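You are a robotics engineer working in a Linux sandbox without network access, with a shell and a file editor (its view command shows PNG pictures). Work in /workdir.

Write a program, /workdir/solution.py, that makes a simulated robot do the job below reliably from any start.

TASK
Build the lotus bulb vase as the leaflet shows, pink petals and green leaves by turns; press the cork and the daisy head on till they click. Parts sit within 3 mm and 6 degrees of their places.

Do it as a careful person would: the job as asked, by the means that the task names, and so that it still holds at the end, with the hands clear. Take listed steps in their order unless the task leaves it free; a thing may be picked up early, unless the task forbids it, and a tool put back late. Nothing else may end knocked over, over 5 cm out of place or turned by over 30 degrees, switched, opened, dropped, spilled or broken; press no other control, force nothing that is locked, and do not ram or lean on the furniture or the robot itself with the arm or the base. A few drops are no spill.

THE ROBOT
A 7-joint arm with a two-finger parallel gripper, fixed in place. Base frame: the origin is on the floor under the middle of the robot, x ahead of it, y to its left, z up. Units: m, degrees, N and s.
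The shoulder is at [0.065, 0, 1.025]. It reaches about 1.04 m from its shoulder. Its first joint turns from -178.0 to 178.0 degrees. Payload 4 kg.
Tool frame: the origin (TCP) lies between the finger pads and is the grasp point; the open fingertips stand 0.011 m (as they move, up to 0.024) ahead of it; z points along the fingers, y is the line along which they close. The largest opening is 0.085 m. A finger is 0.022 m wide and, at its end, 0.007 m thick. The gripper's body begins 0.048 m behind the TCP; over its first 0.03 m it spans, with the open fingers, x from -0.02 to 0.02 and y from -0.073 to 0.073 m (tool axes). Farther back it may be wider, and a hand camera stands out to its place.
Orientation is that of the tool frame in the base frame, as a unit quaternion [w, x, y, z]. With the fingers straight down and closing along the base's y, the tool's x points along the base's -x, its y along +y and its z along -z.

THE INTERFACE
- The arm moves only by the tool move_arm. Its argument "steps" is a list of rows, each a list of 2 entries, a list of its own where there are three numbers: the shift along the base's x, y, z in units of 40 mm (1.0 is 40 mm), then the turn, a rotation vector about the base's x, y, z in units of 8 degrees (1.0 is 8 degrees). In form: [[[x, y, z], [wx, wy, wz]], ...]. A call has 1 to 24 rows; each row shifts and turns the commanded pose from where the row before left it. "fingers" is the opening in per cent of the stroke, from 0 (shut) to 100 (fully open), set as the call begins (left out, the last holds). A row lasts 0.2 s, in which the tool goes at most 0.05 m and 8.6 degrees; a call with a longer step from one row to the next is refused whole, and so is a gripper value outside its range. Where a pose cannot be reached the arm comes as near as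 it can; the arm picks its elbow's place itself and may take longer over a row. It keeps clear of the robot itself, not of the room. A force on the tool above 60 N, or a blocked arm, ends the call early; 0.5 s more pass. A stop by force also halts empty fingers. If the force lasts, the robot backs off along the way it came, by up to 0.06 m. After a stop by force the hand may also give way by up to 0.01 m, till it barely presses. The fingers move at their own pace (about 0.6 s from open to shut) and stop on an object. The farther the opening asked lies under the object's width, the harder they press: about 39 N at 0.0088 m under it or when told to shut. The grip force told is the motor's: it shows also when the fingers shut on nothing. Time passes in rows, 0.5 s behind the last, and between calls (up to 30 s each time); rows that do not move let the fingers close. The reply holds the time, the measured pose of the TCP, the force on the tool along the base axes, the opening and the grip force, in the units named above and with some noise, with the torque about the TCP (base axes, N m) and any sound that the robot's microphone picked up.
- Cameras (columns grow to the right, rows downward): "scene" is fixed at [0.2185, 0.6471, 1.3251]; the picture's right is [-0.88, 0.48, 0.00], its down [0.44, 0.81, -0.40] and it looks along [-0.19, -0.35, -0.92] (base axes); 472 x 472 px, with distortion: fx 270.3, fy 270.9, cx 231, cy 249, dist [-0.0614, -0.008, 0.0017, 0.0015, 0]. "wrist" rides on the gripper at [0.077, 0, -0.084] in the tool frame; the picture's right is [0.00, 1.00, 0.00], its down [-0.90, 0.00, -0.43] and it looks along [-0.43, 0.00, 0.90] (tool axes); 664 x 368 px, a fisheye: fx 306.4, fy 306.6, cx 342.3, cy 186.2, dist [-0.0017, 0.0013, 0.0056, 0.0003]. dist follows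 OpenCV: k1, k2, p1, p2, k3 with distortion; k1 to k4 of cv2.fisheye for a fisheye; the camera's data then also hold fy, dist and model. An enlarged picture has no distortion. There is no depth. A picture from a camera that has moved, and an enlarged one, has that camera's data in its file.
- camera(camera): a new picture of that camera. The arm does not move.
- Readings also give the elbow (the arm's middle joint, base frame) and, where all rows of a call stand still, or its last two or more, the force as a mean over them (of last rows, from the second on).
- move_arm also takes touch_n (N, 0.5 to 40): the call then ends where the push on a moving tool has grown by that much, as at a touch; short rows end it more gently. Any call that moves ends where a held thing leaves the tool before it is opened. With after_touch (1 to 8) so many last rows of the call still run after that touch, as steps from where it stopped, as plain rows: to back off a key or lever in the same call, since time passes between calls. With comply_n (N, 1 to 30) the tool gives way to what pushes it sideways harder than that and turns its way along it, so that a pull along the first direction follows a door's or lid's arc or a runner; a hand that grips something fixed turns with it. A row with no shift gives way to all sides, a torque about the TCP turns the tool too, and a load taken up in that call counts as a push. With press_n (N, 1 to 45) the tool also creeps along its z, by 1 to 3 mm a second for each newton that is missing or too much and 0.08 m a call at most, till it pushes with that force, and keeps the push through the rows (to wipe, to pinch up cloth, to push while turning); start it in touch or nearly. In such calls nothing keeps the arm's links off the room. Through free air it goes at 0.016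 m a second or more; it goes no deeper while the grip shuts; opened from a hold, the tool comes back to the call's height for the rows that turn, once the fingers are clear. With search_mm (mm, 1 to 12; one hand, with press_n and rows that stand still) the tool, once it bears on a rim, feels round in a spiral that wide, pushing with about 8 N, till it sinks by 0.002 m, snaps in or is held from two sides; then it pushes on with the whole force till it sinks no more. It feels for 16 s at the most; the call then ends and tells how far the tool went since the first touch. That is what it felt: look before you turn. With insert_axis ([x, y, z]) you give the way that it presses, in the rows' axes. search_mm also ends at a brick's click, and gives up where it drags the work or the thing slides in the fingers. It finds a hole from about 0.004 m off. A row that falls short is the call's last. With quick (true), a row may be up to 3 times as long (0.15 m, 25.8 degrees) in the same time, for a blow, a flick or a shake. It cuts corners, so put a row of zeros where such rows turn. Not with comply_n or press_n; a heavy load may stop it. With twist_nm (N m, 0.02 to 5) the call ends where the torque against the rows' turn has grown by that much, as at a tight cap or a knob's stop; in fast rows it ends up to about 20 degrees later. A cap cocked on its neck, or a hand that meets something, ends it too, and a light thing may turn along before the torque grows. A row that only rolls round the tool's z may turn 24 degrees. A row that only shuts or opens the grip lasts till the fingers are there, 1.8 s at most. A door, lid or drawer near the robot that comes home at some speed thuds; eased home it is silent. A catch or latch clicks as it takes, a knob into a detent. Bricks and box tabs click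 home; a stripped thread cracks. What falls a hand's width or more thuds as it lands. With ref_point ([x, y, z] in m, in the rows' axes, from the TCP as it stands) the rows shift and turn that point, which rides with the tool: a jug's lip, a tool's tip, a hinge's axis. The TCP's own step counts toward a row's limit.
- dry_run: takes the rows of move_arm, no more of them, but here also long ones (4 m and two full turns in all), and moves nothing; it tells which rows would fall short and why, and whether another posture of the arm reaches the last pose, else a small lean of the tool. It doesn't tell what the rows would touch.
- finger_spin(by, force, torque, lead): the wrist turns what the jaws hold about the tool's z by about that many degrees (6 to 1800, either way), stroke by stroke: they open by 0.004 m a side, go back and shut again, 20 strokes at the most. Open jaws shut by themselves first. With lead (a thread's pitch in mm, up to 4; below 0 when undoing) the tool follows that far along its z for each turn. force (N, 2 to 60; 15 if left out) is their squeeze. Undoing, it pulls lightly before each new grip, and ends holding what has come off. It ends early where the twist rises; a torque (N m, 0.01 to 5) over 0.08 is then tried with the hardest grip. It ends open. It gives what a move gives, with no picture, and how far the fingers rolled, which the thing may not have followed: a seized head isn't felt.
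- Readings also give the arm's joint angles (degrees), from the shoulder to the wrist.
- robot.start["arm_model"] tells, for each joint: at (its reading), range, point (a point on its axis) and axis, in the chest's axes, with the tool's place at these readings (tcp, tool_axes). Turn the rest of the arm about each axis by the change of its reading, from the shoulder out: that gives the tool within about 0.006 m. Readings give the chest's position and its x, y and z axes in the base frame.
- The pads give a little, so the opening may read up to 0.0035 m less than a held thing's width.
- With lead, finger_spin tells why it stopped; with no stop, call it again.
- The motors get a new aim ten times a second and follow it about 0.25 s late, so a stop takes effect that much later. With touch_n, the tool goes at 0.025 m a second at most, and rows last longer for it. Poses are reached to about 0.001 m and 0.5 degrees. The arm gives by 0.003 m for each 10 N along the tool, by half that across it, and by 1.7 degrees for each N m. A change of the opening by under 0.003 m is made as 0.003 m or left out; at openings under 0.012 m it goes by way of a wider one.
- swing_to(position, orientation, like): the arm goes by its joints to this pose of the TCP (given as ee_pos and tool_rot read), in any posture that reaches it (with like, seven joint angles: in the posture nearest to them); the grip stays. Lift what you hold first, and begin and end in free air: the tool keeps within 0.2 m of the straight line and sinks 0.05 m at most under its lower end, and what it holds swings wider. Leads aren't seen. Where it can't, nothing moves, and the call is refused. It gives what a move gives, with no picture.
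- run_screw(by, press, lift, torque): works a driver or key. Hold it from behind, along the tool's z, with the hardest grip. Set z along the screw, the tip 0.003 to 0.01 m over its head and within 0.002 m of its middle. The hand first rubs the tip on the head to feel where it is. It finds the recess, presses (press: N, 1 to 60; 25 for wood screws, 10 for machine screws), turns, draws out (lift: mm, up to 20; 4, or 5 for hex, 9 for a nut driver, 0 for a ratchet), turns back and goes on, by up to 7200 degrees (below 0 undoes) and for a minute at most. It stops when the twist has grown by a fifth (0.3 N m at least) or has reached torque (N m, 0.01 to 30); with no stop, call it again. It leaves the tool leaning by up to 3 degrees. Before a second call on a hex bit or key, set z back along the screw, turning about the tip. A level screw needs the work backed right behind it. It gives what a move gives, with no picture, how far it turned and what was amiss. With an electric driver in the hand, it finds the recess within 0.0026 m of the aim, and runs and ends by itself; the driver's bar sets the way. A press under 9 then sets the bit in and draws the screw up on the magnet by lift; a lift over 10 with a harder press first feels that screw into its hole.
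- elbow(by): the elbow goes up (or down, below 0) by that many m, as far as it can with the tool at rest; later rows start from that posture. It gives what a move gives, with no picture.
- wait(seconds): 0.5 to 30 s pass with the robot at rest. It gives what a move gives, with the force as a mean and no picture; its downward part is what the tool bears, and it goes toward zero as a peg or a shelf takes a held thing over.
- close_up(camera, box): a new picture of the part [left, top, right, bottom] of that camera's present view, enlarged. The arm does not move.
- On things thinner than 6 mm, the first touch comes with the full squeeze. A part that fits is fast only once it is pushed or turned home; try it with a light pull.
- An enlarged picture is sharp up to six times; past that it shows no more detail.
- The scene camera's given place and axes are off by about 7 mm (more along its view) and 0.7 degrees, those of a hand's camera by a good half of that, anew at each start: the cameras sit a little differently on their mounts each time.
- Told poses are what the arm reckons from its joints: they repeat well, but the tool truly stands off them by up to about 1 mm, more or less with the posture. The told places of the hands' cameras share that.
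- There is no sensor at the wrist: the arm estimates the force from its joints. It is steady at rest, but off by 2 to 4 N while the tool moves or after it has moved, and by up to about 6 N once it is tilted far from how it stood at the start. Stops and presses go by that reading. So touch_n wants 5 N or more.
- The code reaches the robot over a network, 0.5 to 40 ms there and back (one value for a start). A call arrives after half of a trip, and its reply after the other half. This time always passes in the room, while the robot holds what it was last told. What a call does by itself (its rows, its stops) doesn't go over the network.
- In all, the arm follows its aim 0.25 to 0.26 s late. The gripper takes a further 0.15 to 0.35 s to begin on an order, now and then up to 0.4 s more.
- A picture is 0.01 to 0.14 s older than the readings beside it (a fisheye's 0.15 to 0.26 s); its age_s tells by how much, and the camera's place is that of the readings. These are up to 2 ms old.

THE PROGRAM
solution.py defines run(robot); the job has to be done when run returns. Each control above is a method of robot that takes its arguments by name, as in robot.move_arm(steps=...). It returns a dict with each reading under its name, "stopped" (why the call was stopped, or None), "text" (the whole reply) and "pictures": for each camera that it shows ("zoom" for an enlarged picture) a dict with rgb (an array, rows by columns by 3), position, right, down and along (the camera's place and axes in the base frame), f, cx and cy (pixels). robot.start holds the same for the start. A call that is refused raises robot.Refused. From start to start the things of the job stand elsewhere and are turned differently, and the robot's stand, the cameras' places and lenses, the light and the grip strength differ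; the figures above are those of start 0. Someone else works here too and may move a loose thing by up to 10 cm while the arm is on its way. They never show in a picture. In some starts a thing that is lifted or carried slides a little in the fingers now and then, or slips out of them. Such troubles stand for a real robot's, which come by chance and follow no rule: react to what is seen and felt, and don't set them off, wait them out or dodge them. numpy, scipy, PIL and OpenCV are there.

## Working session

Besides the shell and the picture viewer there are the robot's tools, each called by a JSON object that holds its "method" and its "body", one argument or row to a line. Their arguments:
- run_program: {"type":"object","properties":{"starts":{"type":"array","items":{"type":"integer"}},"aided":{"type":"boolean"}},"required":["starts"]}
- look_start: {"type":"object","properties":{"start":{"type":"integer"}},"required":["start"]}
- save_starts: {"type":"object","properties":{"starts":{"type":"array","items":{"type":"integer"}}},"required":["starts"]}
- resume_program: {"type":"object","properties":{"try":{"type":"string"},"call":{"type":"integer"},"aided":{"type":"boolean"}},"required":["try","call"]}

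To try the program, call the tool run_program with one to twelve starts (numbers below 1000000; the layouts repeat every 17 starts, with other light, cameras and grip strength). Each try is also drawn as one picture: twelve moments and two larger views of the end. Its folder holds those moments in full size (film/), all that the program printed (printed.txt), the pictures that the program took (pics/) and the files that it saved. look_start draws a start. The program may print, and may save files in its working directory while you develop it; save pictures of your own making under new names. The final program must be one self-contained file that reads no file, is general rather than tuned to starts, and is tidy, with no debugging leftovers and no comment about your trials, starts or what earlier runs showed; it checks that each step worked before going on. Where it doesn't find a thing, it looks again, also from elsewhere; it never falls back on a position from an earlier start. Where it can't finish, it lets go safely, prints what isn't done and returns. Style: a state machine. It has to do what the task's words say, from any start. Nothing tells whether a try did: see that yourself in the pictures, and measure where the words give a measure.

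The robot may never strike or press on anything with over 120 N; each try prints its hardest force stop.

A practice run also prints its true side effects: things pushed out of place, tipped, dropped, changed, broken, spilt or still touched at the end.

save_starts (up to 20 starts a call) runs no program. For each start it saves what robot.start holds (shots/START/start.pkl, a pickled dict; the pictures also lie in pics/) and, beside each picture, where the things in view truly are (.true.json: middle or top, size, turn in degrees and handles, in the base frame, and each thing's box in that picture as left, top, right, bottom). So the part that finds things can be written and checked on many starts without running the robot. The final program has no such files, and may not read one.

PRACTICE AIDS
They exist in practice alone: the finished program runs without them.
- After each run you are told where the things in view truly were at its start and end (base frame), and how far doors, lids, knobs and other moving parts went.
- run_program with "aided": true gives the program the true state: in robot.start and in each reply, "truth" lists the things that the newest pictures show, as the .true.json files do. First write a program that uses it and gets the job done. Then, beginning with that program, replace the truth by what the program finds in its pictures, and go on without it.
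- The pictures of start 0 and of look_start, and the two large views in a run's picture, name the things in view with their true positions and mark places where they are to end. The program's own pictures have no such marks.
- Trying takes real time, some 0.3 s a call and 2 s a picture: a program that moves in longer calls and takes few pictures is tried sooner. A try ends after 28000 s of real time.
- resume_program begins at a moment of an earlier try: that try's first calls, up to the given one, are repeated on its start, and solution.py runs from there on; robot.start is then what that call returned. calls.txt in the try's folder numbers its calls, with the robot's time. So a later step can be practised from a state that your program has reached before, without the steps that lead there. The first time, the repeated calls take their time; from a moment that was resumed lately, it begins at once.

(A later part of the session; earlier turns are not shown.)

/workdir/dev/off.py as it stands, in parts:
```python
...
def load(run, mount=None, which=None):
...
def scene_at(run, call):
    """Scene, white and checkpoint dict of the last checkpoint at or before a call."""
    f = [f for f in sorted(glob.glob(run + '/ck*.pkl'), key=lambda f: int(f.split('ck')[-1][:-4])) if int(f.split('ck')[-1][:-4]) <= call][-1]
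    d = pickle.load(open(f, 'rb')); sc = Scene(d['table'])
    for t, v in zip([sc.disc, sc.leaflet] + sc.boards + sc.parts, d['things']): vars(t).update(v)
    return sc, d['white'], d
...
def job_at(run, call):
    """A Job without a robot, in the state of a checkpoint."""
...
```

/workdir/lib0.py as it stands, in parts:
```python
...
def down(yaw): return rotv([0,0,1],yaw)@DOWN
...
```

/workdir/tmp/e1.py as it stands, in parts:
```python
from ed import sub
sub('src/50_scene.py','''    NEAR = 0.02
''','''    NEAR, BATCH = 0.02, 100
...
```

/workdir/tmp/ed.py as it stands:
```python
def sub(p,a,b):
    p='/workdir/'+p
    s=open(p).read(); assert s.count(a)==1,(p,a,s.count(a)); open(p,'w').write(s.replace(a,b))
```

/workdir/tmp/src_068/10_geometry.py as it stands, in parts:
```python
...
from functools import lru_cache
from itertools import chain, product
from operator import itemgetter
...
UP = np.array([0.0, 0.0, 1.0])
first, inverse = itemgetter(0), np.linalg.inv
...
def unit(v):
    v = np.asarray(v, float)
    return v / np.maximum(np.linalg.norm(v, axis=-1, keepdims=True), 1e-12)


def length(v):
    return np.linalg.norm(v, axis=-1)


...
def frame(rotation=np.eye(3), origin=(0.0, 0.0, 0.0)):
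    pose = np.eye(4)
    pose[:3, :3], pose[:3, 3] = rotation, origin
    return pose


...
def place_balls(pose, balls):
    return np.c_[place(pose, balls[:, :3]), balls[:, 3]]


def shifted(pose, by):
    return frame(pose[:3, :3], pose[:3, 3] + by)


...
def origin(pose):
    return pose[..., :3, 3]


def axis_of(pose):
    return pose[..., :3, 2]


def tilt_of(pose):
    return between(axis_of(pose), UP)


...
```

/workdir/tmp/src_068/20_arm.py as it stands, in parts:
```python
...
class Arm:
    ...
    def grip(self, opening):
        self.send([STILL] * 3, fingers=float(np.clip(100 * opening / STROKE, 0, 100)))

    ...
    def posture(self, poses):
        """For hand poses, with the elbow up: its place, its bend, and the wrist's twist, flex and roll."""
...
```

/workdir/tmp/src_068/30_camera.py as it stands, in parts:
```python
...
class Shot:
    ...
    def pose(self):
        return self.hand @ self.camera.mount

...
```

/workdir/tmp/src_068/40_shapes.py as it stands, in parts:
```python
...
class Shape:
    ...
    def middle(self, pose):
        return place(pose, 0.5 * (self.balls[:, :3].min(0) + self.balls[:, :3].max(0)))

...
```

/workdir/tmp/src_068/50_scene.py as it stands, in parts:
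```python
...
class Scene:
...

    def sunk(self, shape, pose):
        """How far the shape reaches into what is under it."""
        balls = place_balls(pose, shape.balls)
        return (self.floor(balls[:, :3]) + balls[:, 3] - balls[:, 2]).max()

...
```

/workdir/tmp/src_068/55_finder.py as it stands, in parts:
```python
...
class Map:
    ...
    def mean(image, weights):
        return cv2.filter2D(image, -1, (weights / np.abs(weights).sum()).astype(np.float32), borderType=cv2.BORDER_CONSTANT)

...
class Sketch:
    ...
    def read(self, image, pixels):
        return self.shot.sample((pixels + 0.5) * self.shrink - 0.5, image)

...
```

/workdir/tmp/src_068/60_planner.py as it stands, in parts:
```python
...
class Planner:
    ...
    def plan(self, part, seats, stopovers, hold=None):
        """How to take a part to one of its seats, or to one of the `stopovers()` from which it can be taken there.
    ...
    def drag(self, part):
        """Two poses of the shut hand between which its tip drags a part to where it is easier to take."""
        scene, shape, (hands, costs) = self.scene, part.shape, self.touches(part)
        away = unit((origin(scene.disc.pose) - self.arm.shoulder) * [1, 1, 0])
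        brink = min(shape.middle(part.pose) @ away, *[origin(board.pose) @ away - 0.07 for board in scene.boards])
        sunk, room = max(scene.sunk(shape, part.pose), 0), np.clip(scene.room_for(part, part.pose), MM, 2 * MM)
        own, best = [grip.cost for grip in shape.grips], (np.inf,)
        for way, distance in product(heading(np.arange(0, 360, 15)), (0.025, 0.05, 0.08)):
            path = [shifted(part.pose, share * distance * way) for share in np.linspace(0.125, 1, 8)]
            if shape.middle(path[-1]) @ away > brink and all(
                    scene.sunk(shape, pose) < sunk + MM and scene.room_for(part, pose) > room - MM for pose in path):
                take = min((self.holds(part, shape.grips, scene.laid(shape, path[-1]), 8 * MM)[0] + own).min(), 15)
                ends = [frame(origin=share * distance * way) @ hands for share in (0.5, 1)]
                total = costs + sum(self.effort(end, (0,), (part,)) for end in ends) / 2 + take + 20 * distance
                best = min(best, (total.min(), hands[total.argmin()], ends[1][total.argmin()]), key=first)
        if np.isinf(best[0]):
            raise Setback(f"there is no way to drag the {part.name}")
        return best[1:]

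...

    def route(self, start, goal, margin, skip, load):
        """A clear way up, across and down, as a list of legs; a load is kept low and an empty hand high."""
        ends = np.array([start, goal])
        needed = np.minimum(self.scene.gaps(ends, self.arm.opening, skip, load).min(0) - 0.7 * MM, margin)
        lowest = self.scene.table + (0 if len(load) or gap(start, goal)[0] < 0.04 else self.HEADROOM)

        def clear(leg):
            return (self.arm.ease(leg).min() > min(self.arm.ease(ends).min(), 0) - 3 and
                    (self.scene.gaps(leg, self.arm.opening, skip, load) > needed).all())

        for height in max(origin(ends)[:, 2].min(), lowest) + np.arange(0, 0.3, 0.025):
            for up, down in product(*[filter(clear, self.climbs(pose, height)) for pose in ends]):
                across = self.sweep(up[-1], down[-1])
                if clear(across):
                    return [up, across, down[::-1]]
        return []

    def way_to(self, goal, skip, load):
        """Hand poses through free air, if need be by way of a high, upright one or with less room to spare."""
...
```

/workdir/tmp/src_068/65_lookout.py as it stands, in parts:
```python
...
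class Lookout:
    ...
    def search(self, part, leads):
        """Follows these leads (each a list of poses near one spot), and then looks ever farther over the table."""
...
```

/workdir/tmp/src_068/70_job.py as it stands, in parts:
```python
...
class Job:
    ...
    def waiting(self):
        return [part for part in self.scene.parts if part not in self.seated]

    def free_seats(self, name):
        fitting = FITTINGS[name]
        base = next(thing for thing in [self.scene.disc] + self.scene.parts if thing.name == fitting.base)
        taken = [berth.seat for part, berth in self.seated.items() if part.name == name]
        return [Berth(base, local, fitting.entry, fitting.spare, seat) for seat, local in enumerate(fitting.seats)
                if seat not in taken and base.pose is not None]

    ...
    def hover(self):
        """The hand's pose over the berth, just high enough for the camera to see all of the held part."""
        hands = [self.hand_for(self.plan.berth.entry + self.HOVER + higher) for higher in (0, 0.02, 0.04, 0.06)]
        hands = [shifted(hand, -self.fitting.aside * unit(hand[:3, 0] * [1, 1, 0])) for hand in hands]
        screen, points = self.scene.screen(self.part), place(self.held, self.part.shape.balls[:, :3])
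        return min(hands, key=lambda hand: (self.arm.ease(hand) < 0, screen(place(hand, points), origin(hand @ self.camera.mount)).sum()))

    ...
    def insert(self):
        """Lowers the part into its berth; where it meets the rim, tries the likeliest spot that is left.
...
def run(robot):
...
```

```bash
cd /workdir; ls runs/068_start132 runs/068_start132/film; grep -n "left the tool" -B12 -A8 runs/068_start132/calls.txt | cut -c1-260
```

```text
runs/068_start132:
calls.txt
film
film.png
pics
printed.txt
solution.py

runs/068_start132/film:
00_0s.png
01_36s.png
02_116s.png
03_166s.png
04_266s.png
05_369s.png
06_566s.png
07_774s.png
08_955s.png
09_1121s.png
10_1386s.png
11_1586s.png
```

View /workdir/runs/068_start132/film.png

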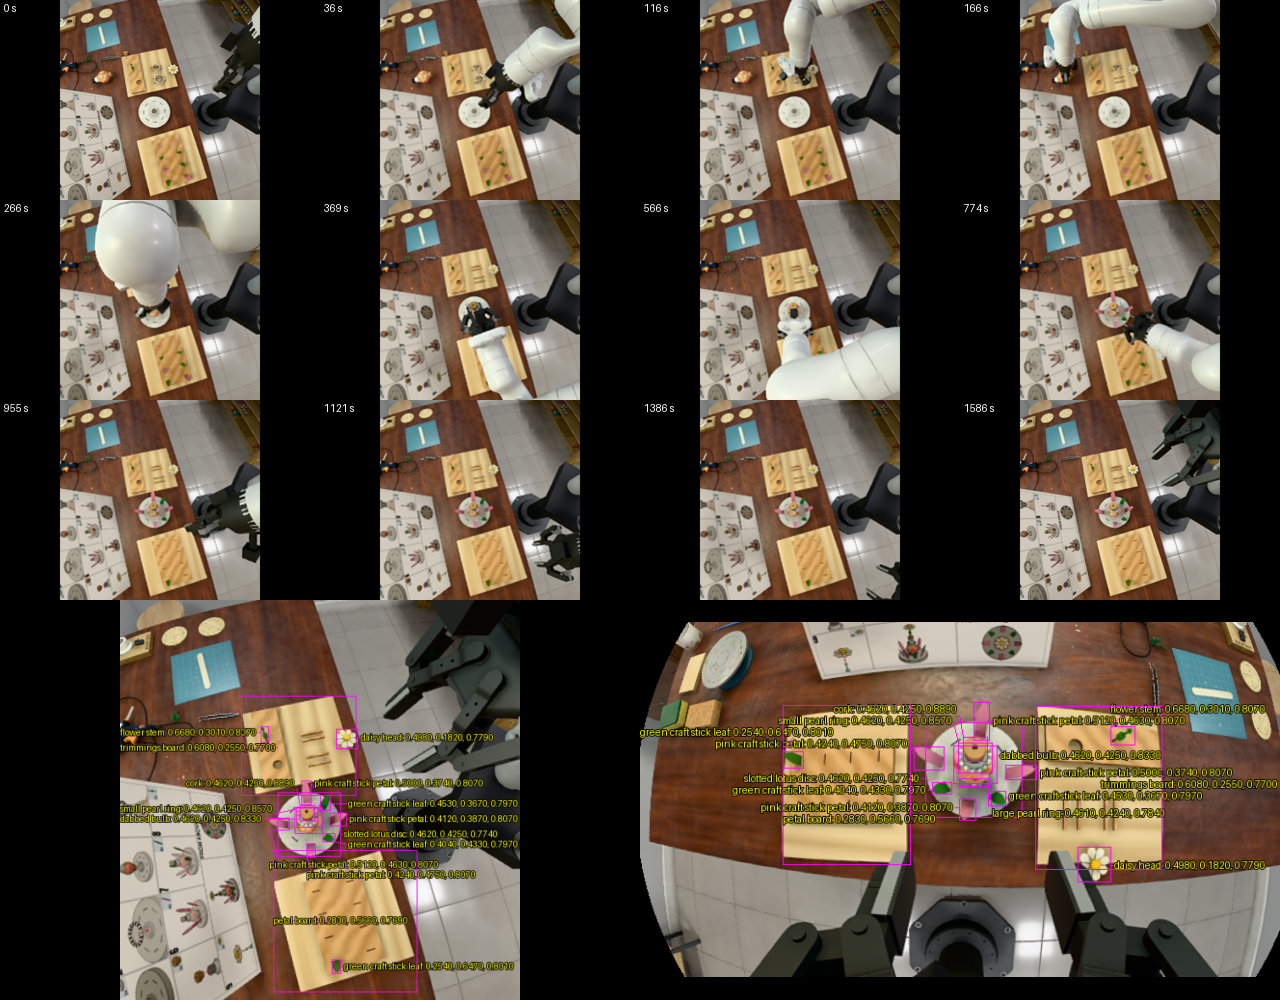

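```bash
cd /workdir && head -5 runs/068_start132/calls.txt | cut -c1-300; awk '{print}' runs/068_start132/calls.txt | grep -n " 7[5-9][0-9]\.\| 80[0-9]\." | cut -c1-220 | head -50; ls runs/068_start132/pics | wc -l; ls runs/068_start132/pics | sed -n '1,4p'
```

```text
1 7.4 s swing_to
2 8.3 s move_arm
3 9.3 s wait
4 9.3 s camera
5 10.2 s close_up
428:428 750.4 s move_arm
429:429 751.9 s move_arm
430:430 752.8 s move_arm
431:431 754.5 s move_arm
432:432 756.2 s move_arm
433:433 759.6 s move_arm
434:434 760.7 s move_arm
435:435 760.8 s close_up
436:436 761.9 s move_arm
437:437 761.9 s close_up
438:438 762.0 s close_up
439:439 764.3 s move_arm
440:440 768.6 s move_arm
441:441 770.1 s move_arm
442:442 771.2 s move_arm
443:443 772.3 s move_arm
444:444 773.8 s move_arm
445:445 773.8 s close_up
446:446 773.9 s close_up
447:447 779.4 s move_arm
448:448 781.7 s move_arm
449:449 782.7 s wait
450:450 782.7 s close_up
451:451 785.5 s move_arm
452:452 790.6 s move_arm
453:453 791.6 s wait
454:454 791.6 s close_up
455:455 793.1 s move_arm
456:456 794.6 s move_arm
457:457 796.9 s move_arm
458:458 797.8 s move_arm
459:459 799.3 s move_arm
460:460 801.0 s move_arm
462
000_scene.json
000_scene.png
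000_wrist.json
000_wrist.png
```

```bash
cd /workdir && sed -n '460,475p' runs/068_start132/calls.txt; ls runs/068_start132/pics | grep json | sed -n '95,135p' | tr '\n' ' '; python3 - <<'E'
import json,glob,numpy as np
fs=sorted(glob.glob('/workdir/runs/068_start132/pics/*.json'))
print(json.load(open(fs[100])))
E
```

```text
460 801.0 s move_arm
461 810.8 s move_arm
462 815.9 s move_arm
463 817.0 s elbow
464 818.2 s move_arm
465 818.2 s close_up
466 819.3 s move_arm
467 819.3 s close_up
468 819.5 s close_up
469 821.6 s move_arm
470 823.9 s move_arm
471 826.0 s move_arm
472 830.5 s move_arm
473 832.0 s move_arm
474 833.1 s move_arm
475 834.2 s move_arm
549_zoom.json 553_zoom.json 557_zoom.json 561_zoom.json 564_zoom.json 567_zoom.json 571_zoom.json 574_zoom.json 577_zoom.json 580_zoom.json 583_zoom.json 586_zoom.json 589_zoom.json 592_zoom.json 595_zoom.json 598_zoom.json 601_zoom.json 604_zoom.json 608_zoom.json 611_zoom.json 614_zoom.json 617_zoom.json 621_zoom.json 624_zoom.json 627_zoom.json 630_zoom.json 633_zoom.json 636_zoom.json 640_zoom.json 643_zoom.json 646_zoom.json 650_zoom.json 653_zoom.json 656_zoom.json 659_zoom.json 662_zoom.json 665_zoom.json 668_zoom.json 672_zoom.json 675_zoom.json 678_zoom.json {'position': [0.2004, 0.5757, 1.1122], 'right': [-0.4837, 0.8519, 0.2008], 'down': [0.8426, 0.3912, 0.3702], 'along': [0.2368, 0.3483, -0.907], 'f': 706.4, 'cx': 332.8, 'cy': 517.3, 'age_s': 0.257}
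```

```bash
cd /workdir && python3 - <<'E'
import json,glob,numpy as np,os
calls=[l.split() for l in open('runs/068_start132/calls.txt')]
for c in calls[474:525]:
    f='runs/068_start132/pics/%03d_zoom.json'%int(c[0])
    s=''
    if os.path.exists(f):
        d=json.load(open(f)); s=str(d['position'])+str(d['along'])
    print(' '.join(c),s)
E
```

```text
475 834.2 s move_arm 
476 835.5 s move_arm 
477 835.5 s close_up 
478 835.6 s close_up 
479 841.1 s move_arm 
480 844.8 s move_arm 
481 845.9 s wait 
482 845.9 s close_up [0.2744, 0.4579, 0.8721][0.8444, -0.1229, -0.5215]
483 848.5 s move_arm 
484 852.1 s move_arm [0.2769, 0.4516, 0.8626][0.8447, -0.1231, -0.5209]
485 853.1 s wait [0.2768, 0.4513, 0.8624][0.8446, -0.1233, -0.5211]
486 853.1 s close_up 
487 854.3 s move_arm 
488 855.8 s move_arm 
489 858.1 s move_arm 
490 859.0 s move_arm 
491 860.6 s move_arm 
492 862.3 s move_arm 
493 867.8 s move_arm [0.2635, 0.4506, 0.8762][0.8432, -0.1113, -0.5258]
494 869.3 s move_arm [0.2635, 0.4506, 0.8762][0.8432, -0.1113, -0.5259]
495 871.0 s move_arm 
496 872.7 s move_arm 
497 874.6 s move_arm 
498 875.6 s wait [0.5124, 0.4554, 1.0328][-0.5517, -0.2123, -0.8066]
499 875.6 s close_up 
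500 879.7 s move_arm 
501 880.9 s elbow 
502 881.9 s wait [0.198, 0.5919, 0.9265][0.4388, -0.4078, -0.8007]
503 881.9 s close_up 
504 887.4 s move_arm 
505 889.3 s move_arm 
506 890.3 s wait 
507 890.3 s close_up 
508 893.5 s move_arm 
509 894.8 s elbow 
510 895.9 s wait 
511 895.9 s close_up 
512 898.0 s move_arm 
513 899.0 s wait 
514 899.0 s close_up [0.4321, 0.2353, 0.8711][0.1231, 0.8464, -0.518]
515 901.9 s move_arm 
516 902.9 s wait [0.4373, 0.2373, 0.8625][0.123, 0.8463, -0.5183]
517 902.9 s close_up [0.4372, 0.2373, 0.8625][0.123, 0.8462, -0.5184]
518 906.0 s move_arm 
519 907.0 s wait 
520 907.0 s close_up 
521 909.3 s move_arm 
522 910.3 s wait 
523 910.4 s close_up 
524 912.7 s move_arm 
525 913.7 s wait 
```

```bash
cd /workdir && python3 - <<'E'
import json,glob,numpy as np,os
calls=[l.split() for l in open('runs/068_start132/calls.txt')]
pics=sorted(f for f in glob.glob('runs/068_start132/pics/*.json') if not os.path.basename(f).startswith('000'))
pc=[c for c in calls if c[3] in('close_up','camera')]
print(len(pics),len(pc))
for c,f in zip(pc,pics):
    if 440<int(c[0])<530:
        d=json.load(open(f)); p=np.array(d['position']); a=np.array(d['along']); r=np.array(d['right']); dn=np.array(d['down'])
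        ray=a+r*(332-d['cx'])/d['f']+dn*(332-d['cy'])/d['f']
        print(c[0],c[1],os.path.basename(f),p,'centre at table',(p+ray*(0.765-p[2])/ray[2]).round(3))
E
```

```text
229 229
445 773.8 484_zoom.json [0.2769 0.4516 0.8626] centre at table [0.68  0.413 0.765]
446 773.9 485_zoom.json [0.2768 0.4513 0.8624] centre at table [0.529 0.423 0.765]
450 782.7 493_zoom.json [0.2635 0.4506 0.8762] centre at table [0.52  0.425 0.765]
454 791.6 494_zoom.json [0.2635 0.4506 0.8762] centre at table [0.485 0.43  0.765]
465 818.2 498_zoom.json [0.5124 0.4554 1.0328] centre at table [0.397 0.423 0.765]
467 819.3 502_zoom.json [0.198  0.5919 0.9265] centre at table [0.309 0.5   0.765]
468 819.5 514_zoom.json [0.4321 0.2353 0.8711] centre at table [0.473 0.679 0.765]
477 835.5 516_zoom.json [0.4373 0.2373 0.8625] centre at table [0.475 0.645 0.765]
478 835.6 517_zoom.json [0.4372 0.2373 0.8625] centre at table [0.463 0.495 0.765]
482 845.9 526_zoom.json [0.4333 0.2253 0.8779] centre at table [0.463 0.478 0.765]
486 853.1 527_zoom.json [0.4334 0.2253 0.8779] centre at table [0.458 0.443 0.765]
499 875.6 531_zoom.json [0.3898 0.4961 1.0105] centre at table [0.47  0.348 0.765]
503 881.9 535_zoom.json [0.1899 0.6024 0.9525] centre at table [0.262 0.541 0.765]
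507 890.3 549_zoom.json [0.1231 0.5236 1.0374] centre at table [0.234 0.493 0.765]
511 895.9 553_zoom.json [0.3372 0.4378 1.0247] centre at table [0.211 0.503 0.765]
514 899.0 557_zoom.json [0.1193 0.3736 1.0073] centre at table [0.231 0.507 0.765]
517 902.9 561_zoom.json [0.1506 0.4566 1.1137] centre at table [0.206 0.488 0.765]
520 907.0 564_zoom.json [0.0056 0.4253 1.1134] centre at table [0.038 0.482 0.765]
523 910.4 567_zoom.json [0.1505 0.2866 1.1134] centre at table [0.206 0.319 0.765]
526 913.7 571_zoom.json [0.2004 0.5757 1.1122] centre at table [0.206 0.66  0.765]
529 916.9 574_zoom.json [0.3132 0.4965 1.1145] centre at table [0.377 0.496 0.765]
```

```bash
cd /workdir && cat dev/log.py dev/hooks.py | cut -c1-220; grep -n "carry" -A6 runs/065_start115/log.txt | sed -n '1,30p' | cut -c1-200
```

```text
import time as _time, re as _re, functools as _ft
_LOG = open('log.txt', 'w'); _J = [None]; _C = [0]
def L(*a):
    print(*a, file=_LOG, flush=True)
class _Spy:
    def __init__(s, r): s.r = r
    def __getattr__(s, k):
        f = getattr(s.r, k)
        if k in ('start', 'Refused'): return f
        def g(**kw):
            _C[0] += 1
            r = f(**kw)
            if k == 'move_arm':
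                opts = {a: b for a, b in kw.items() if a not in ('steps', 'insert_axis')}
                extra = [l for l in r['text'].split('\n') if not _re.match(r'(time|ee_pos|tool_rot|ft_force|torque|grip_width|grasp_force|joint angles|elbow|chest|joints allow|mean force|stopped)', l)]
                if r['stopped'] or extra or set(opts) - {'fingers'} or r['grasp_force'] > 5 and opts or abs(r['ft_force'][2]) > 8:
                    L('     #%d' % _C[0], len(kw['steps']), opts, 'z%.1f' % (r['ee_pos'][2] * 1000), 'F', r['ft_force'], 'w%.1f' % (r['grip_width'] * 1000), r['grasp_force'], '|', (r['stopped'] or '').split(';')[0], '|',
            return r
        return g
def _wrap(cls, name, post):
    f = getattr(cls, name)
    @_ft.wraps(f)
    def g(self, *a, **k):
        r = f(self, *a, **k); post(self, r, *a, **k); return r
    setattr(cls, name, g)
def _d(a, b):
    m = inverse(a) @ b
    return '%s mm %s deg' % (np.round(origin(m) * 1000, 2), np.round(np.degrees(turn_of(m[:3, :3])), 1))
_last = [None]
_wrap(Camera, 'enlarge', lambda s, r, *a, **k: _last.__setitem__(0, r))
def _post_measure(s, r, part, guesses, *a, **k):
    L('   measure', part.name, '%.2f/%.2f' % (r.merit, r.support), _d(guesses[0], r.pose), 'shot', _last[0].n, 'of', len(_M[1]), 'off axis', [int(between(q.eye - part.shape.middle(r.pose), axis_of(r.pose))) for q in _M[1
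_wrap(Lookout, 'measure', _post_measure)
def _post_held(s, r, part, held):
    _post_measure(s, r, part, [s.arm.pose @ held]); pickle.dump((part.name, held, inverse(s.arm.pose) @ r.pose), open('held%03d.pkl' % _last[0].n, 'wb'))
_wrap(Lookout, 'measure_held', _post_held)
_conf0 = Lookout.confirm
def _conf(s, part):
    old = part.shape.middle(part.pose); r = _conf0(s, part)
    L('   confirm', part.name, r, '%.2f/%.2f' % _M[0][:2], '%s tilt %.1f moved %s' % (np.round(part.shape.middle(part.pose) * 1000, 1), tilt_of(part.pose), np.round((part.shape.middle(part.pose) - old) * 1000, 1)), 'shot
    overlay(_last[0], [(part.shape, part.pose)], 'c_' + part.name.replace(' ', ''))
    return r
Lookout.confirm = _conf
_M = [None, None]
_wrap(Lookout, 'match', lambda s, r, part, shots, *a, **k: (_M.__setitem__(0, r), _M.__setitem__(1, shots)))
def _post_study(s, r, part, guesses):
    m = _M[0]
    L('   study', part.name, r, '%.2f/%.2f' % m[:2], np.round(part.shape.middle(m.pose) * 1000, 1), 'axis az %.0f tilt %.1f' % (azimuth(axis_of(m.pose)), tilt_of(m.pose)), 'x tilt %.1f' % between(m.pose[:3, 0], UP), 'sun
    for q in _M[1]: overlay(q, [(part.shape, m.pose)], 's_' + part.name.replace(' ', ''))
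_wrap(Lookout, 'study', _post_study)
_wrap(Lookout, 'enter', lambda s, r, *a: L('   missing', [p.name for p in s.scene.parts if p.pose is None]))
_wrap(Planner, 'plan', lambda s, r, part, *a, **k: L('   plan w%.0f cost %.2f lean %.0f->%.0f roll %.0f->%.0f final %s' % (r.grip.width * 1000, r.grip.cost, -1 if r.hand is None else between(-axis_of(r.hand), UP), betwee
_fit0 = fit
def fit(shape, guess, *a, **k):
    r = _fit0(shape, guess, *a, **k)
    if isinstance(shape, Slots): L('   disc %.2f' % r[1], _d(guess, r[0]), 'shot', _last[0].n)
    return r
def _state(job):
    sc = job.scene; things = [sc.disc, sc.leaflet] + sc.boards + sc.parts
    return dict(things=[{k: v for k, v in vars(t).items() if k != 'shape'} for t in things], table=sc.table, mount=job.camera.mount, white=job.lookout.white,
                seated={sc.parts.index(p): s.seat for p, s in job.seated.items()}, shoulder=job.arm.shoulder, links=job.arm.links, aim=job.arm.aim, n=_N[0], call=_C[0], lens=job.camera.lens)
def _restore(job, d):
    sc = job.scene
    for t, v in zip([sc.disc, sc.leaflet] + sc.boards + sc.parts, d['things']):
        vars(t).update(v)
        if t.last is not None and t.last.shape == (3,): t.last = frame(origin=t.last) if t.pose is None else None
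    sc.table = d['table']; job.camera.mount = d['mount']; job.lookout.white = d['white']; job.seated = {}
    for i, s in d['seated'].items(): job.seated[sc.parts[i]] = next(b for b in job.free_seats(sc.parts[i].name) if b.seat == s)
    job.once_seated = set(job.seated); job.arm.aim = job.arm.pose if d['aim'] is None else d['aim']; _N[0] = d['n']; _C[0] = d['call'] + 2
def _logged(name):
    f = getattr(Job, name)
    @_ft.wraps(f)
    def g(self, *a):
        L('%s %s #%d cpu %.0f' % (name.upper(), self.part.name if self.part else '', _C[0], _time.process_time()), *a[1:])
        if name == 'recover':
            print(_C[0], end=' ')
            if not isinstance(a[1], Setback): import traceback; print(''.join(traceback.format_exception(a[1])[-4:]))
        if name in ('choose', 'locate'):
            d = _state(self); d['lens'] = dict(d['lens'], rgb=np.zeros(d['lens']['rgb'].shape[:2] + (0,))); pickle.dump(d, open('ck%03d.pkl' % _C[0], 'wb'))
            if len(self.seated) >= globals().get('STOP_AFTER', 99): return None
        if name in ('release', 'recover') and self.plan is not None and self.held is not None and self.plan.berth.base.pose is not None: L('   short %.2f' % (self.offset()[2] * 1000))
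        _J[0] = self
        r = f(self, *a)
        if name == 'check': L('   off', _d(self.part.shape.twin(self.nearest_seat(self.part.pose).pose, self.part.pose), self.part.pose))
        return r
    setattr(Job, name, g)
for _n in 'survey choose locate approach grasp carry set_down insert press straighten release check leave recover back_out stand_back give_up find_base drag centre put_down'.split():
    if hasattr(Job, _n): _logged(_n)
_run0 = run
def run(robot):
    if 'CHECKPOINTS' in globals():
        import base64; at = np.array(robot.wait(seconds=.5)['ee_pos'])
        d = min((pickle.loads(base64.b64decode(c)) for c in CHECKPOINTS), key=lambda d: 0 if d['aim'] is None else length(origin(d['aim']) - at))
        globals()['STOP_AFTER'] = len(d['seated']) + MORE; _C[0] = 0
        def _ainit(s, r):
            s.robot = r; s.clicked = False; s.shoulder = d['shoulder']; s.links = d['links']; s.take(r.wait(seconds=.5)); s.aim = s.pose
        def _cinit(s, arm): s.arm = arm; s.lens = d['lens']
        Arm.__init__ = _ainit; Camera.__init__ = _cinit
        def _survey(self): _restore(self, d); return self.choose
        Job.survey = _survey
    _run0(_Spy(robot)); print('calls', _C[0], 'shots', _N[0], 'cpu %.0f' % _time.process_time())

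_ta0 = Job.try_again
def _ta(self, force, by=(0, 0), rock=0.0):
    if rock: L('   rock', rock)
    return _ta0(self, force, by, rock)
Job.try_again = _ta
_follow0 = Arm.follow
def _follow(self, poses, **k):
    r = _follow0(self, poses, **k); j = _J[0]
    if 'touch_n' in k and j and j.held is not None and j.plan.berth.entry:
        L('       at', np.round(j.offset() * 1000, 1), 'aim', np.round(origin(inverse(j.target()) @ poses[-1] @ j.held)[:2] * 1000, 1))
    return r
Arm.follow = _follow
_rim0 = spot_rim
def spot_rim(shots, pose, half):
    r = _rim0(shots, pose, half); L('   rim %.2f' % r.merit, _d(pose, r.pose)); return r


# ---- dev hooks
import pickle, sys
np.set_printoptions(precision=2, suppress=True, linewidth=200)
_N = [0]
def _plain(o):
    return dict(rgb=o.rgb, fisheye=o.fisheye, focal=o.focal, centre=o.centre, hand=o.hand, opening=o.opening, mount=o.camera.mount,
                lens={k: v for k, v in o.camera.lens.items()} if o.fisheye else None)
_init = Shot.__init__
def _new(self, camera, picture):
    _init(self, camera, picture); _N[0] += 1; self.n = _N[0]
    d = _plain(self); d['rgb'] = cv2.imencode('.png', self.rgb)[1]
    if d['lens']: d['lens']['rgb'] = d['lens']['rgb'].shape
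    pickle.dump(d, open('shot%03d.pkl' % self.n, 'wb'))
Shot.__init__ = _new
def overlay(shot, items, name):
    im = shot.rgb[:, :, ::-1].copy()
    for shape, pose in items:
        for u in shot.project(place(pose, shot.outline(shape, pose)[0])):
            cv2.circle(im, tuple(np.round(u * 16).astype(int).tolist()), 14, (255, 255, 0), -1, cv2.LINE_AA, 4)
    cv2.imwrite('o%03d_%s.jpg' % (shot.n, name), im)
```

```bash
cd /workdir && cat > tmp/routes.py <<'E'
import sys; sys.path.insert(0,'/workdir/dev')
from off import *
def study(run):
    cks=sorted(int(f.split('ck')[-1][:-4]) for f in glob.glob(run+'/ck*.pkl'))
    out=[]
    for c in cks:
        job=job_at(run,c); sc=job.scene; pl=job.planner; arm=job.arm
        w=job.waiting()
        if not w: continue
        alike=[p for p in w if p.name==w[0].name and p.pose is not None]
        if not alike: continue
        job.part=part=alike[0]
        try: job.plan=plan=pl.plan(part,job.free_seats(part.name),job.stopovers)
        except Setback: continue
        job.held=inverse(plan.hand)@part.pose; arm.opening=plan.grip.width
        way=axis_of(part.pose) if tilt_of(part.pose)<30 else UP
        arm.aim=arm.pose=shifted(plan.hand,.024*way); arm.joints[6]=arm.posture(arm.aim)[4]
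        goal=job.hover(); t=time.time()
        path=pl.way_to(goal,(part,),place_balls(job.held,part.shape.balls))
        if path is None: out.append((part.name,'none')); continue
        mids=np.array([part.shape.middle(h@job.held) for h in [arm.aim]+path])
        b=sc.boards[1].pose; away=b[:3,1]; ref=np.mean([origin(x.pose)@away for x in sc.boards])-.13
        a=(mids@away-ref)*1000; z=(mids[:,2]-sc.table)*1000
        out.append('%s%s %d|%d|%d z%d n%d'%(part.name[:5],'' if plan.berth.seat is not None else '*',a[0],a.min(),a[-1],z.max(),len(path))+(' <<<' if a.min()<min(a[0],a[-1])-15 else ''))
    print(run[5:],'; '.join(map(str,out)),flush=True)
for r in sys.argv[1:]: study(r)
E
ls -d runs/065_* runs/066_* | tr '\n' ' '; python3 tmp/routes.py runs/065_start11[3-8] & python3 tmp/routes.py runs/065_start119 runs/065_start12* runs/065_start143; wait
```

```text
runs/065_start113 runs/065_start114 runs/065_start115 runs/065_start116 runs/065_start117 runs/065_start118 runs/065_start119 runs/065_start120 runs/065_start121 runs/065_start125 runs/065_start126 runs/065_start143 runs/066_start200 runs/066_start201 runs/066_start202 runs/066_start203 runs/066_start204 runs/066_start205 runs/066_start206 runs/066_start207 runs/066_start208 runs/066_start209 runs/066_start210 runs/066_start211 065_start119 large 92|92|192 z46 n13; bulb 264|192|192 z112 n9; small 92|92|192 z145 n18; cork 166|136|197 z153 n20 <<<; petal 160|160|185 z147 n13; petal 86|86|198 z148 n15; petal 166|102|120 z98 n19 <<<; petal 78|78|264 z148 n24; leaf 83|56|148 z112 n16 <<<; leaf 163|137|140 z86 n15; leaf 81|81|235 z87 n13; leaf 157|157|244 z112 n28; stem 212|192|192 z192 n12; daisy -11|-43|174 z224 n40 <<<; daisy -14|-14|179 z224 n37
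065_start113 large 69|69|198 z46 n8; bulb 174|174|198 z114 n9; small 69|69|198 z145 n14; cork 125|85|184 z153 n14 <<<; petal 185|129|197 z172 n38 <<<; petal 105|105|199 z98 n8; petal 105|105|126 z123 n21; petal 185|185|271 z149 n25; leaf 185|151|151 z87 n14; leaf 106|98|149 z137 n48; leaf 105|105|248 z111 n29; leaf 185|185|245 z112 n28; stem 189|189|197 z193 n13; daisy 253|169|169 z225 n14
065_start114 large 68|68|173 z67 n9; bulb 173|173|173 z114 n9; small 68|68|173 z146 n14; cork 238|162|162 z153 n11; petal 187|140|174 z148 n13 <<<; petal 103|54|172 z147 n15 <<<; petal 109|109|245 z147 n24; petal 183|83|100 z99 n21 <<<; leaf 185|185|222 z87 n14; leaf 189|74|124 z137 n47 <<<; leaf 106|106|220 z161 n18; leaf 107|107|125 z87 n15; stem 187|173|173 z192 n12; daisy -1|-1|150 z225 n9
065_start120 large 85|85|174 z46 n7; bulb 190|174|174 z114 n8; small 85|85|173 z144 n13; cork* 302|1|47 z110 n33 <<<; petal 82|82|168 z75 n6; petal 171|171|246 z122 n21; petal 162|109|179 z173 n16 <<<; petal 95|95|102 z123 n20; leaf 166|105|121 z87 n16 <<<; leaf 175|175|226 z112 n29; leaf 92|92|225 z136 n18; leaf 87|87|219 z87 n12; stem 205|174|174 z192 n13; daisy 125|125|144 z224 n14
065_start115 large 89|89|151 z46 n7; bulb* 374|54|54 z122 n35; small 89|89|152 z145 n14; cork 234|143|143 z153 n19; petal 89|89|162 z97 n9; petal 164|71|141 z173 n19 <<<; petal 169|62|80 z98 n19 <<<; petal 82|82|223 z123 n20; leaf 166|111|111 z87 n12; leaf 86|56|96 z112 n18 <<<; leaf 162|162|192 z112 n28; leaf 85|85|206 z112 n26; stem 209|150|150 z193 n12; daisy 5|5|125 z225 n10
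065_start121 large 103|103|139 z46 n8; bulb* 387|128|128 z122 n33; small 103|103|138 z145 n13; cork 50|50|130 z152 n16; petal 146|77|147 z172 n19 <<<; petal 86|86|131 z98 n8; petal 165|32|67 z122 n22 <<<; petal 59|59|211 z123 n22; leaf 76|44|96 z137 n19 <<<; leaf 155|73|86 z85 n14; leaf 137|137|181 z64 n12; leaf 68|68|192 z138 n31; stem 222|138|138 z193 n13; daisy 9|9|115 z225 n9
065_start116 large 65|65|133 z46 n7; bulb* 344|90|90 z124 n34; small 65|65|132 z145 n13; cork -8|-8|120 z152 n10; petal 188|141|141 z172 n37; petal 190|141|141 z172 n16; petal 110|110|124 z98 n8; petal 108|52|52 z150 n22; leaf 189|38|90 z137 n47 <<<; leaf 109|109|186 z112 n30; leaf 188|175|175 z87 n31; leaf 109|61|79 z87 n16 <<<; stem 186|131|131 z192 n13; daisy -27|-27|113 z225 n13
065_start117 large 75|75|147 z46 n12; bulb 181|147|147 z114 n13; small 76|76|147 z145 n18; cork -6|-6|146 z153 n15; petal 93|44|151 z147 n15 <<<; petal 173|57|74 z97 n18 <<<; petal 179|142|142 z123 n34; petal 102|102|227 z125 n20; leaf 176|51|102 z137 n17 <<<; leaf 97|95|95 z87 n46; leaf 100|100|191 z64 n24; leaf 183|183|210 z139 n47; stem 196|147|147 z193 n13; daisy 116|116|149 z224 n11
065_start118 large 74|74|219 z46 n8; bulb* 361|39|39 z123 n32; small 74|74|220 z145 n22; cork 6|6|212 z152 n15; petal 181|149|199 z147 n18 <<<; petal 93|93|240 z75 n7; petal 172|150|150 z98 n19; petal 106|106|289 z147 n21; leaf 177|177|187 z87 n13; leaf 98|98|159 z112 n18; leaf 186|186|251 z162 n21; leaf 102|102|279 z137 n29; stem 194|194|219 z192 n13; daisy 4|4|203 z225 n12
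065_start125 large 85|85|144 z46 n8; bulb 190|144|144 z96 n7; small 85|85|143 z145 n13; cork 252|131|131 z153 n16; petal 163|117|216 z147 n25 <<<; petal 105|105|147 z97 n10; petal* 117|9|85 z158 n56 <<<; petal 105|105|216 z97 n18; petal* 46|46|85 z60 n32; petal 105|105|216 z97 n22; petal 105|57|140 z147 n14 <<<; petal 105|57|140 z147 n14 <<<; petal* 56|56|85 z58 n25; petal 105|105|216 z97 n18; petal* 112|85|85 z38 n11; petal* 112|85|85 z38 n11; petal* 112|85|85 z38 n11; petal* 112|36|74 z181 n27 <<<; petal* 111|41|74 z168 n28 <<<; petal* 111|41|74 z168 n28 <<<; petal* 111|41|74 z168 n28 <<<; petal* 111|41|74 z168 n28 <<<; petal* 110|41|74 z168 n28 <<<; petal* 110|85|85 z37 n10; petal* 109|85|85 z36 n10; petal* 110|85|85 z36 n10; petal* 111|85|85 z35 n10; petal* 111|85|85 z35 n10; petal* 111|85|85 z35 n10; petal* 111|85|85 z35 n10; petal* 111|85|85 z34 n10; petal* 111|85|85 z34 n10; petal* 110|85|85 z34 n10; petal* 110|85|85 z34 n10; petal* 105|85|85 z32 n11; petal* 105|85|85 z33 n11; petal* 105|85|85 z32 n8
065_start126 large 70|70|173 z46 n7; bulb* 327|35|35 z122 n27; small 70|70|174 z145 n23; cork -13|-13|182 z153 n14; petal 183|97|164 z172 n19 <<<; petal 108|108|182 z75 n6; petal 188|101|101 z98 n21; petal 101|101|245 z125 n25; leaf 185|69|119 z137 n20 <<<; leaf 105|105|131 z64 n10; leaf 181|181|227 z64 n13; leaf 104|104|225 z164 n46; stem 191|130|173 z192 n12 <<<; daisy -7|-7|191 z224 n11
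065_start143 large 69|69|173 z46 n7; bulb* 323|13|35 z147 n34 <<<; small 70|70|174 z145 n21; cork -14|-14|171 z152 n18; cork -28|-28|172 z152 n25; petal 183|147|182 z122 n11 <<<; petal 108|108|163 z148 n15; petal 189|83|101 z97 n21 <<<; petal 101|101|245 z100 n23; leaf 185|69|119 z137 n20 <<<; leaf 106|106|131 z87 n13; leaf 180|180|240 z99 n14; leaf 104|104|226 z164 n46; stem 189|128|174 z195 n12 <<<; daisy -7|-7|186 z226 n10
```

```bash
cd /workdir && cat > tmp/scatter.py <<'E'
import sys,re,os; sys.path.insert(0,'/workdir/dev')
from off import *
for run in sorted(glob.glob('runs/0[4-6]*_start*')):
    if not os.path.exists(run+'/log.txt') or run[5:8]=='067': continue
    lines=open(run+'/log.txt').read().split('\n')
    for i,l in enumerate(lines):
        if 'left the tool' in l and l.startswith('     #'):
            z=float(re.search(r' z([\d.]+)',l).group(1))
            loc=next((m for m in lines[i:i+14] if m.startswith('LOCATE')),None)
            if not loc: continue
            j=lines.index(loc,i); call=int(re.search(r'#(\d+)',loc).group(1)); name=loc[7:loc.index(' #')]
            try: sc,_,d=scene_at(run,call)
            except Exception as e: continue
            ps=[p for p in sc.parts if p.name==name and p.pose is None and p.last is not None and p.last.shape==(4,4)]
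            if not ps: continue
            at=ps[0].shape.middle(ps[0].last)
            found=None
            for m in lines[j+1:]:
                if m[:1].isupper(): break
                if m.startswith('   study') and ' True ' in m: found=np.array(re.search(r'\[([^\]]+)\]',m).group(1).split(),float)/1000
            away=sc.boards[1].pose[:3,1]; ref=np.mean([origin(x.pose)@away for x in sc.boards])-.13
            s='LOST' if found is None else 'moved %3.0f (away %+4.0f) to disc %3.0f'%(length((found-at)[:2])*1e3,(found-at)@away*1e3,length((found-origin(sc.disc.pose))[:2])*1e3)
            print(run[5:],'%-10s'%name,'h %3.0f'%(z-760),'edge %4.0f'%((at@away-ref)*1e3),'disc %3.0f'%(length((at-origin(sc.disc.pose))[:2])*1e3),s)
E
python3 tmp/scatter.py
```

```text
040_start59 petal      h 140 edge  160 disc 198 moved  18 (away   +4) to disc 181
040_start59 petal      h 181 edge  167 disc 171 moved  37 (away   -4) to disc 134
040_start71 cork       h 146 edge  109 disc 213 moved  61 (away  -33) to disc 274
042_start69 leaf       h 126 edge  206 disc 133 moved  46 (away  -26) to disc 166
042_start75 petal      h 186 edge  169 disc 126 moved 123 (away  +47) to disc 243
045_start66 stem       h 194 edge  137 disc 188 moved  36 (away  -21) to disc 161
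045_start67 leaf       h 202 edge  181 disc 194 moved  88 (away  -88) to disc 232
045_start67 leaf       h 130 edge  130 disc 103 moved  34 (away  -34) to disc 133
045_start67 leaf       h  70 edge  128 disc 154 moved  52 (away   -9) to disc 123
048_start66 stem       h 193 edge  138 disc 188 moved  50 (away  -42) to disc 220
057_start89 petal      h 162 edge  114 disc 133 moved 103 (away   +5) to disc 233
057_start89 leaf       h 151 edge  112 disc 140 moved  90 (away  +47) to disc 211
057_start91 bulb       h 176 edge  156 disc  31 moved 216 (away +162) to disc 245
057_start91 daisy      h 217 edge  271 disc 288 moved   1 (away   -0) to disc 287
057_start91 stem       h  76 edge   69 disc 391 moved  33 (away  -33) to disc 406
065_start125 petal      h  97 edge  160 disc 283 moved  43 (away  -43) to disc 288
065_start125 petal      h 180 edge   82 disc  93 moved  75 (away  -35) to disc 167
065_start125 petal      h  78 edge   75 disc 181 moved   6 (away   +1) to disc 174
065_start125 petal      h  79 edge  102 disc 204 moved  11 (away  +10) to disc 199
065_start125 petal      h  42 edge  110 disc 200 moved   1 (away   +1) to disc 199
066_start201 petal      h  94 edge   30 disc 108 moved  58 (away  -57) to disc 162
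066_start207 petal      h  79 edge  118 disc  73 moved  43 (away  +40) to disc  31
066_start207 petal      h  70 edge   74 disc 115 moved  36 (away  -36) to disc 151
066_start207 petal      h  96 edge   89 disc 104 moved  23 (away  +20) to disc  90
066_start210 leaf       h 126 edge  190 disc 180 moved  23 (away  -22) to disc 183
066_start210 leaf       h 100 edge  192 disc 133 moved  37 (away  +20) to disc 170
066_start210 leaf       h  27 edge  202 disc 124 moved   6 (away   +1) to disc 120
066_start211 daisy      h  87 edge  122 disc 216 moved 107 (away  -91) to disc 211
```

```bash
cd /workdir/tmp && head -30 ../src/10_geometry.py && grep -n "class Leaflet" -A22 ../src/40_shapes.py && cat > e2.py <<'E'
from ed import sub
sub('src/50_scene.py','''    def sunk(self, shape, pose):''','''    def inland(self, points):
        """How far points are behind the boards' near sides, which lie along the table's edge."""
        away = self.leaflet.pose[:3, 1]
        return points @ away - min(origin(board.pose) @ away for board in self.boards) + 0.13

    def sunk(self, shape, pose):''')
sub('src/60_planner.py','''    def route(self, start, goal, margin, skip, load):
        """A clear way up, across and down, as a list of legs; a load is kept low and an empty hand high."""''',
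'''    def routes(self, start, goal, margin, skip, load):
        """Clear ways up, across and down, each a list of legs, from the lowest on; an empty hand is kept high."""''')
sub('src/60_planner.py','''                    return [up, across, down[::-1]]
        return []
''','''                    yield [up, across, down[::-1]]

    def route(self, start, goal, margin, skip, load):
        """The lowest clear way; with a load, a short and low one that stays well back from the table's edge."""
        def peril(legs):
            points = origin(np.concatenate(legs) @ frame(origin=load[:, :3].mean(0)))
            scatter = 0.015 + 0.25 * (points[:, 2] - self.scene.table)
            return np.sum(0.04 + np.exp(-(self.scene.inland(points) + 0.03) / scatter))

        routes = self.routes(start, goal, margin, skip, load)
        return min(islice(routes, 25), key=peril, default=[]) if len(load) else next(routes, [])
''')
sub('src/10_geometry.py','chain, product','chain, islice, product')
sub('src/60_planner.py','''        away = unit((origin(scene.disc.pose) - self.arm.shoulder) * [1, 1, 0])
        brink = min(shape.middle(part.pose) @ away, *[origin(board.pose) @ away - 0.07 for board in scene.boards])
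''','''        brink = min(scene.inland(shape.middle(part.pose)), 0.05)
''')
sub('src/60_planner.py','''            if shape.middle(path[-1]) @ away > brink and all(''','''            if scene.inland(shape.middle(path[-1])) > brink and all(''')
E
python3 e2.py; cd ..; sed -i 's/b=sc.boards\[1\].pose; away=b\[:3,1\]; ref=.*$/pass/; s/a=(mids@away-ref)\*1000/a=sc.inland(mids)*1000/; s/n%d.%(/n%d t%.1f'"'"'%(/; s/len(path))+/len(path),time.time()-t)+/' tmp/routes.py; python3 tmp/routes.py runs/065_start11[4-6] & python3 tmp/routes.py runs/065_start119 runs/065_start12[016]; wait
```

```text
"""Builds the lotus bulb vase: ring, bulb, ring, cork, petals, leaves, stem, daisy head.

Every part is found in the hand camera's pictures by fitting its known outline, is looked at again
in the fingers, and is checked in its place before the next one is fetched.  Lengths are in metres
and angles in degrees; a pose is a 4 x 4 matrix.
"""
from collections import Counter, namedtuple
from contextlib import suppress
from functools import lru_cache
from itertools import chain, product
from operator import itemgetter

import cv2
import numpy as np
from scipy import ndimage
from scipy.optimize import least_squares
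from scipy.spatial.transform import Rotation

MM = 0.001
UP = np.array([0.0, 0.0, 1.0])
first, inverse = itemgetter(0), np.linalg.inv


class Setback(Exception):
    """A step did not work; the state machine looks again and retries."""


class Lost(Setback):
    """A part was not found anywhere on the table."""

289:class Leaflet(Shape):
290-    """The leaflet's A-frame; its origin is the middle of the printed face's lower edge, and y points behind."""
291-    WIDTH, DEPTH, HEIGHT, MARGIN = 0.42, 0.193, 0.265, 0.008
292-
293-    def __init__(self):
294-        foot, ridge = np.array([self.WIDTH / 2, 0, 0]), np.array([0, self.DEPTH / 2, self.HEIGHT])
295-        front, back = unit(np.cross(foot, ridge)), unit(np.cross(foot, ridge)) * [1, -1, 1]
296-        planes = np.array([[*front, 0], [*back, -back @ ridge], [1, 0, 0, -foot[0]], [-1, 0, 0, -foot[0]], [*UP, -ridge[2]]])
297-        self.solids = [planes - [0, 0, 0, self.MARGIN]]
298-        self.edges = joined([line(-foot, foot, -ridge, 5 * MM), line(foot, foot + ridge, foot, 3 * MM),
299-                             line(-foot, ridge - foot, -foot, 3 * MM)])
300-
301-    def outline(self, eye):
302-        return self.edges
303-
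304-
305-PITCHES = np.arange(-170, 181, 10)
306-GLOBE = [(30 * np.cos(a), 41.5 + 30 * np.sin(a)) for a in np.radians(np.arange(-55, 41, 0.5))]
307-
308-BULB = Lathe([(11, 0), (12, 1.5), (12, 10), (17, 10), (17, 12), (15, 12), (15, 15.5)] + GLOBE +
309-             [(19, 69), (16.2, 76), (14.4, 83), (13.4, 88), (12.9, 91), (12.9, 108.4), (12.2, 110)],
310-             [(11, 0), (17, 10), (12.2, 110), (9.8, 110)], [(0, 0, 0), (0, 0, 10), (105, 0, 0)],
311-             [(SALMON, core(20, 32, 51)), (BLACK, core(5, 102))], (0, 31, 0.15))
065_start114 large 83|83|186 z67 n9 t1.1; bulb 189|181|186 z114 n9 t0.7; small 85|85|186 z146 n14 t1.9; cork 254|176|176 z153 n11 t2.1; petal 196|149|186 z147 n13 t1.6 <<<; petal 113|89|186 z147 n15 t2.8 <<<; petal 117|117|258 z147 n23 t3.4; petal 193|96|113 z97 n20 t4.5 <<<; leaf 195|195|234 z85 n14 t1.3; leaf 197|108|138 z135 n44 t13.9 <<<; leaf 115|115|234 z161 n18 t3.1; leaf 116|116|137 z85 n15 t1.3; stem 204|186|186 z192 n12 t2.5; daisy 13|13|163 z225 n9 t1.0
065_start119 large 99|99|199 z46 n13 t0.7; bulb 271|199|199 z112 n8 t1.0; small 99|99|199 z145 n18 t2.3; cork 173|170|204 z153 n19 t2.4; petal 168|168|193 z147 n13 t1.7; petal 93|93|205 z148 n15 t2.7; petal 174|117|127 z97 n18 t2.4; petal 86|86|271 z148 n22 t3.4; leaf 91|63|155 z110 n15 t2.8 <<<; leaf 170|144|147 z86 n15 t1.2; leaf 89|89|243 z87 n13 t1.5; leaf 165|165|251 z112 n27 t7.6; stem 219|199|199 z192 n12 t1.4; daisy -4|-36|181 z224 n40 t11.0 <<<; daisy -7|-7|187 z224 n37 t13.5
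065_start115 large 88|88|157 z46 n7 t0.5; bulb* 369|46|46 z122 n33 t6.2; small 84|84|159 z145 n13 t2.2; cork 223|150|150 z153 n19 t2.0; petal 102|102|172 z96 n8 t0.8; petal 183|144|144 z197 n19 t4.7; petal 183|85|87 z97 n18 t2.8; petal 103|103|229 z122 n19 t4.0; leaf 182|118|120 z85 n12 t1.3; leaf 103|88|101 z112 n19 t4.0; leaf 183|183|196 z112 n28 t8.8; leaf 104|104|214 z112 n25 t3.7; stem 204|157|157 z193 n12 t1.9; daisy 2|2|130 z225 n10 t0.8
065_start120 large 124|124|198 z46 n7 t0.5; bulb 229|198|198 z114 n8 t0.7; small 130|130|197 z144 n13 t2.6; cork* 342|100|100 z131 n32 t8.5; petal 90|90|185 z75 n6 t0.9; petal 170|170|269 z122 n19 t3.3; petal 170|170|210 z197 n17 t4.3; petal 89|89|127 z123 n19 t2.6; leaf 169|139|142 z85 n16 t1.7; leaf 169|169|254 z111 n27 t6.2; leaf 90|90|253 z136 n18 t3.6; leaf 90|90|238 z86 n12 t1.4; stem 251|198|198 z192 n13 t1.5; daisy 177|168|168 z224 n14 t2.6
065_start116 large 84|84|149 z46 n7 t0.4; bulb* 363|110|110 z121 n30 t7.6; small 84|84|148 z145 n13 t1.9; cork 9|9|136 z152 n10 t1.9; petal 201|158|158 z172 n36 t10.9; petal 204|158|158 z172 n16 t3.4; petal 124|124|139 z97 n8 t0.8; petal 120|69|69 z149 n21 t3.0; leaf 202|105|107 z185 n46 t13.3; leaf 122|122|203 z111 n28 t5.9; leaf 200|190|190 z85 n30 t3.2; leaf 122|92|94 z85 n16 t1.8; stem 205|148|148 z192 n13 t2.4; daisy -7|-7|130 z225 n13 t0.9
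065_start121 large 96|96|158 z46 n8 t0.4; bulb* 372|99|99 z122 n32 t5.4; small 85|85|157 z145 n13 t1.6; cork 17|17|150 z152 n16 t2.1; petal 210|154|154 z196 n21 t4.0; petal 133|133|161 z97 n8 t0.8; petal 213|85|85 z147 n23 t3.9; petal 130|130|230 z122 n21 t2.9; leaf 132|76|107 z134 n17 t3.7 <<<; leaf 211|99|112 z85 n13 t1.7; leaf 209|208|208 z64 n12 t1.3; leaf 131|131|203 z137 n29 t7.7; stem 201|156|156 z193 n13 t1.7; daisy 10|10|131 z225 n9 t0.7
065_start126 large 81|81|175 z46 n7 t0.4; bulb* 341|53|53 z122 n26 t2.4; small 85|85|175 z145 n23 t2.8; cork 6|6|185 z153 n14 t1.0; petal 169|169|170 z197 n20 t3.1; petal 100|100|180 z75 n6 t0.6; petal 180|101|103 z97 n20 t1.7; petal 84|84|247 z123 n23 t2.9; leaf 174|93|123 z135 n17 t3.1 <<<; leaf 94|94|130 z64 n10 t0.8; leaf 164|164|227 z64 n11 t1.2; leaf 90|90|230 z162 n43 t9.0; stem 206|143|175 z192 n12 t1.5 <<<; daisy 3|3|194 z224 n11 t0.7
```

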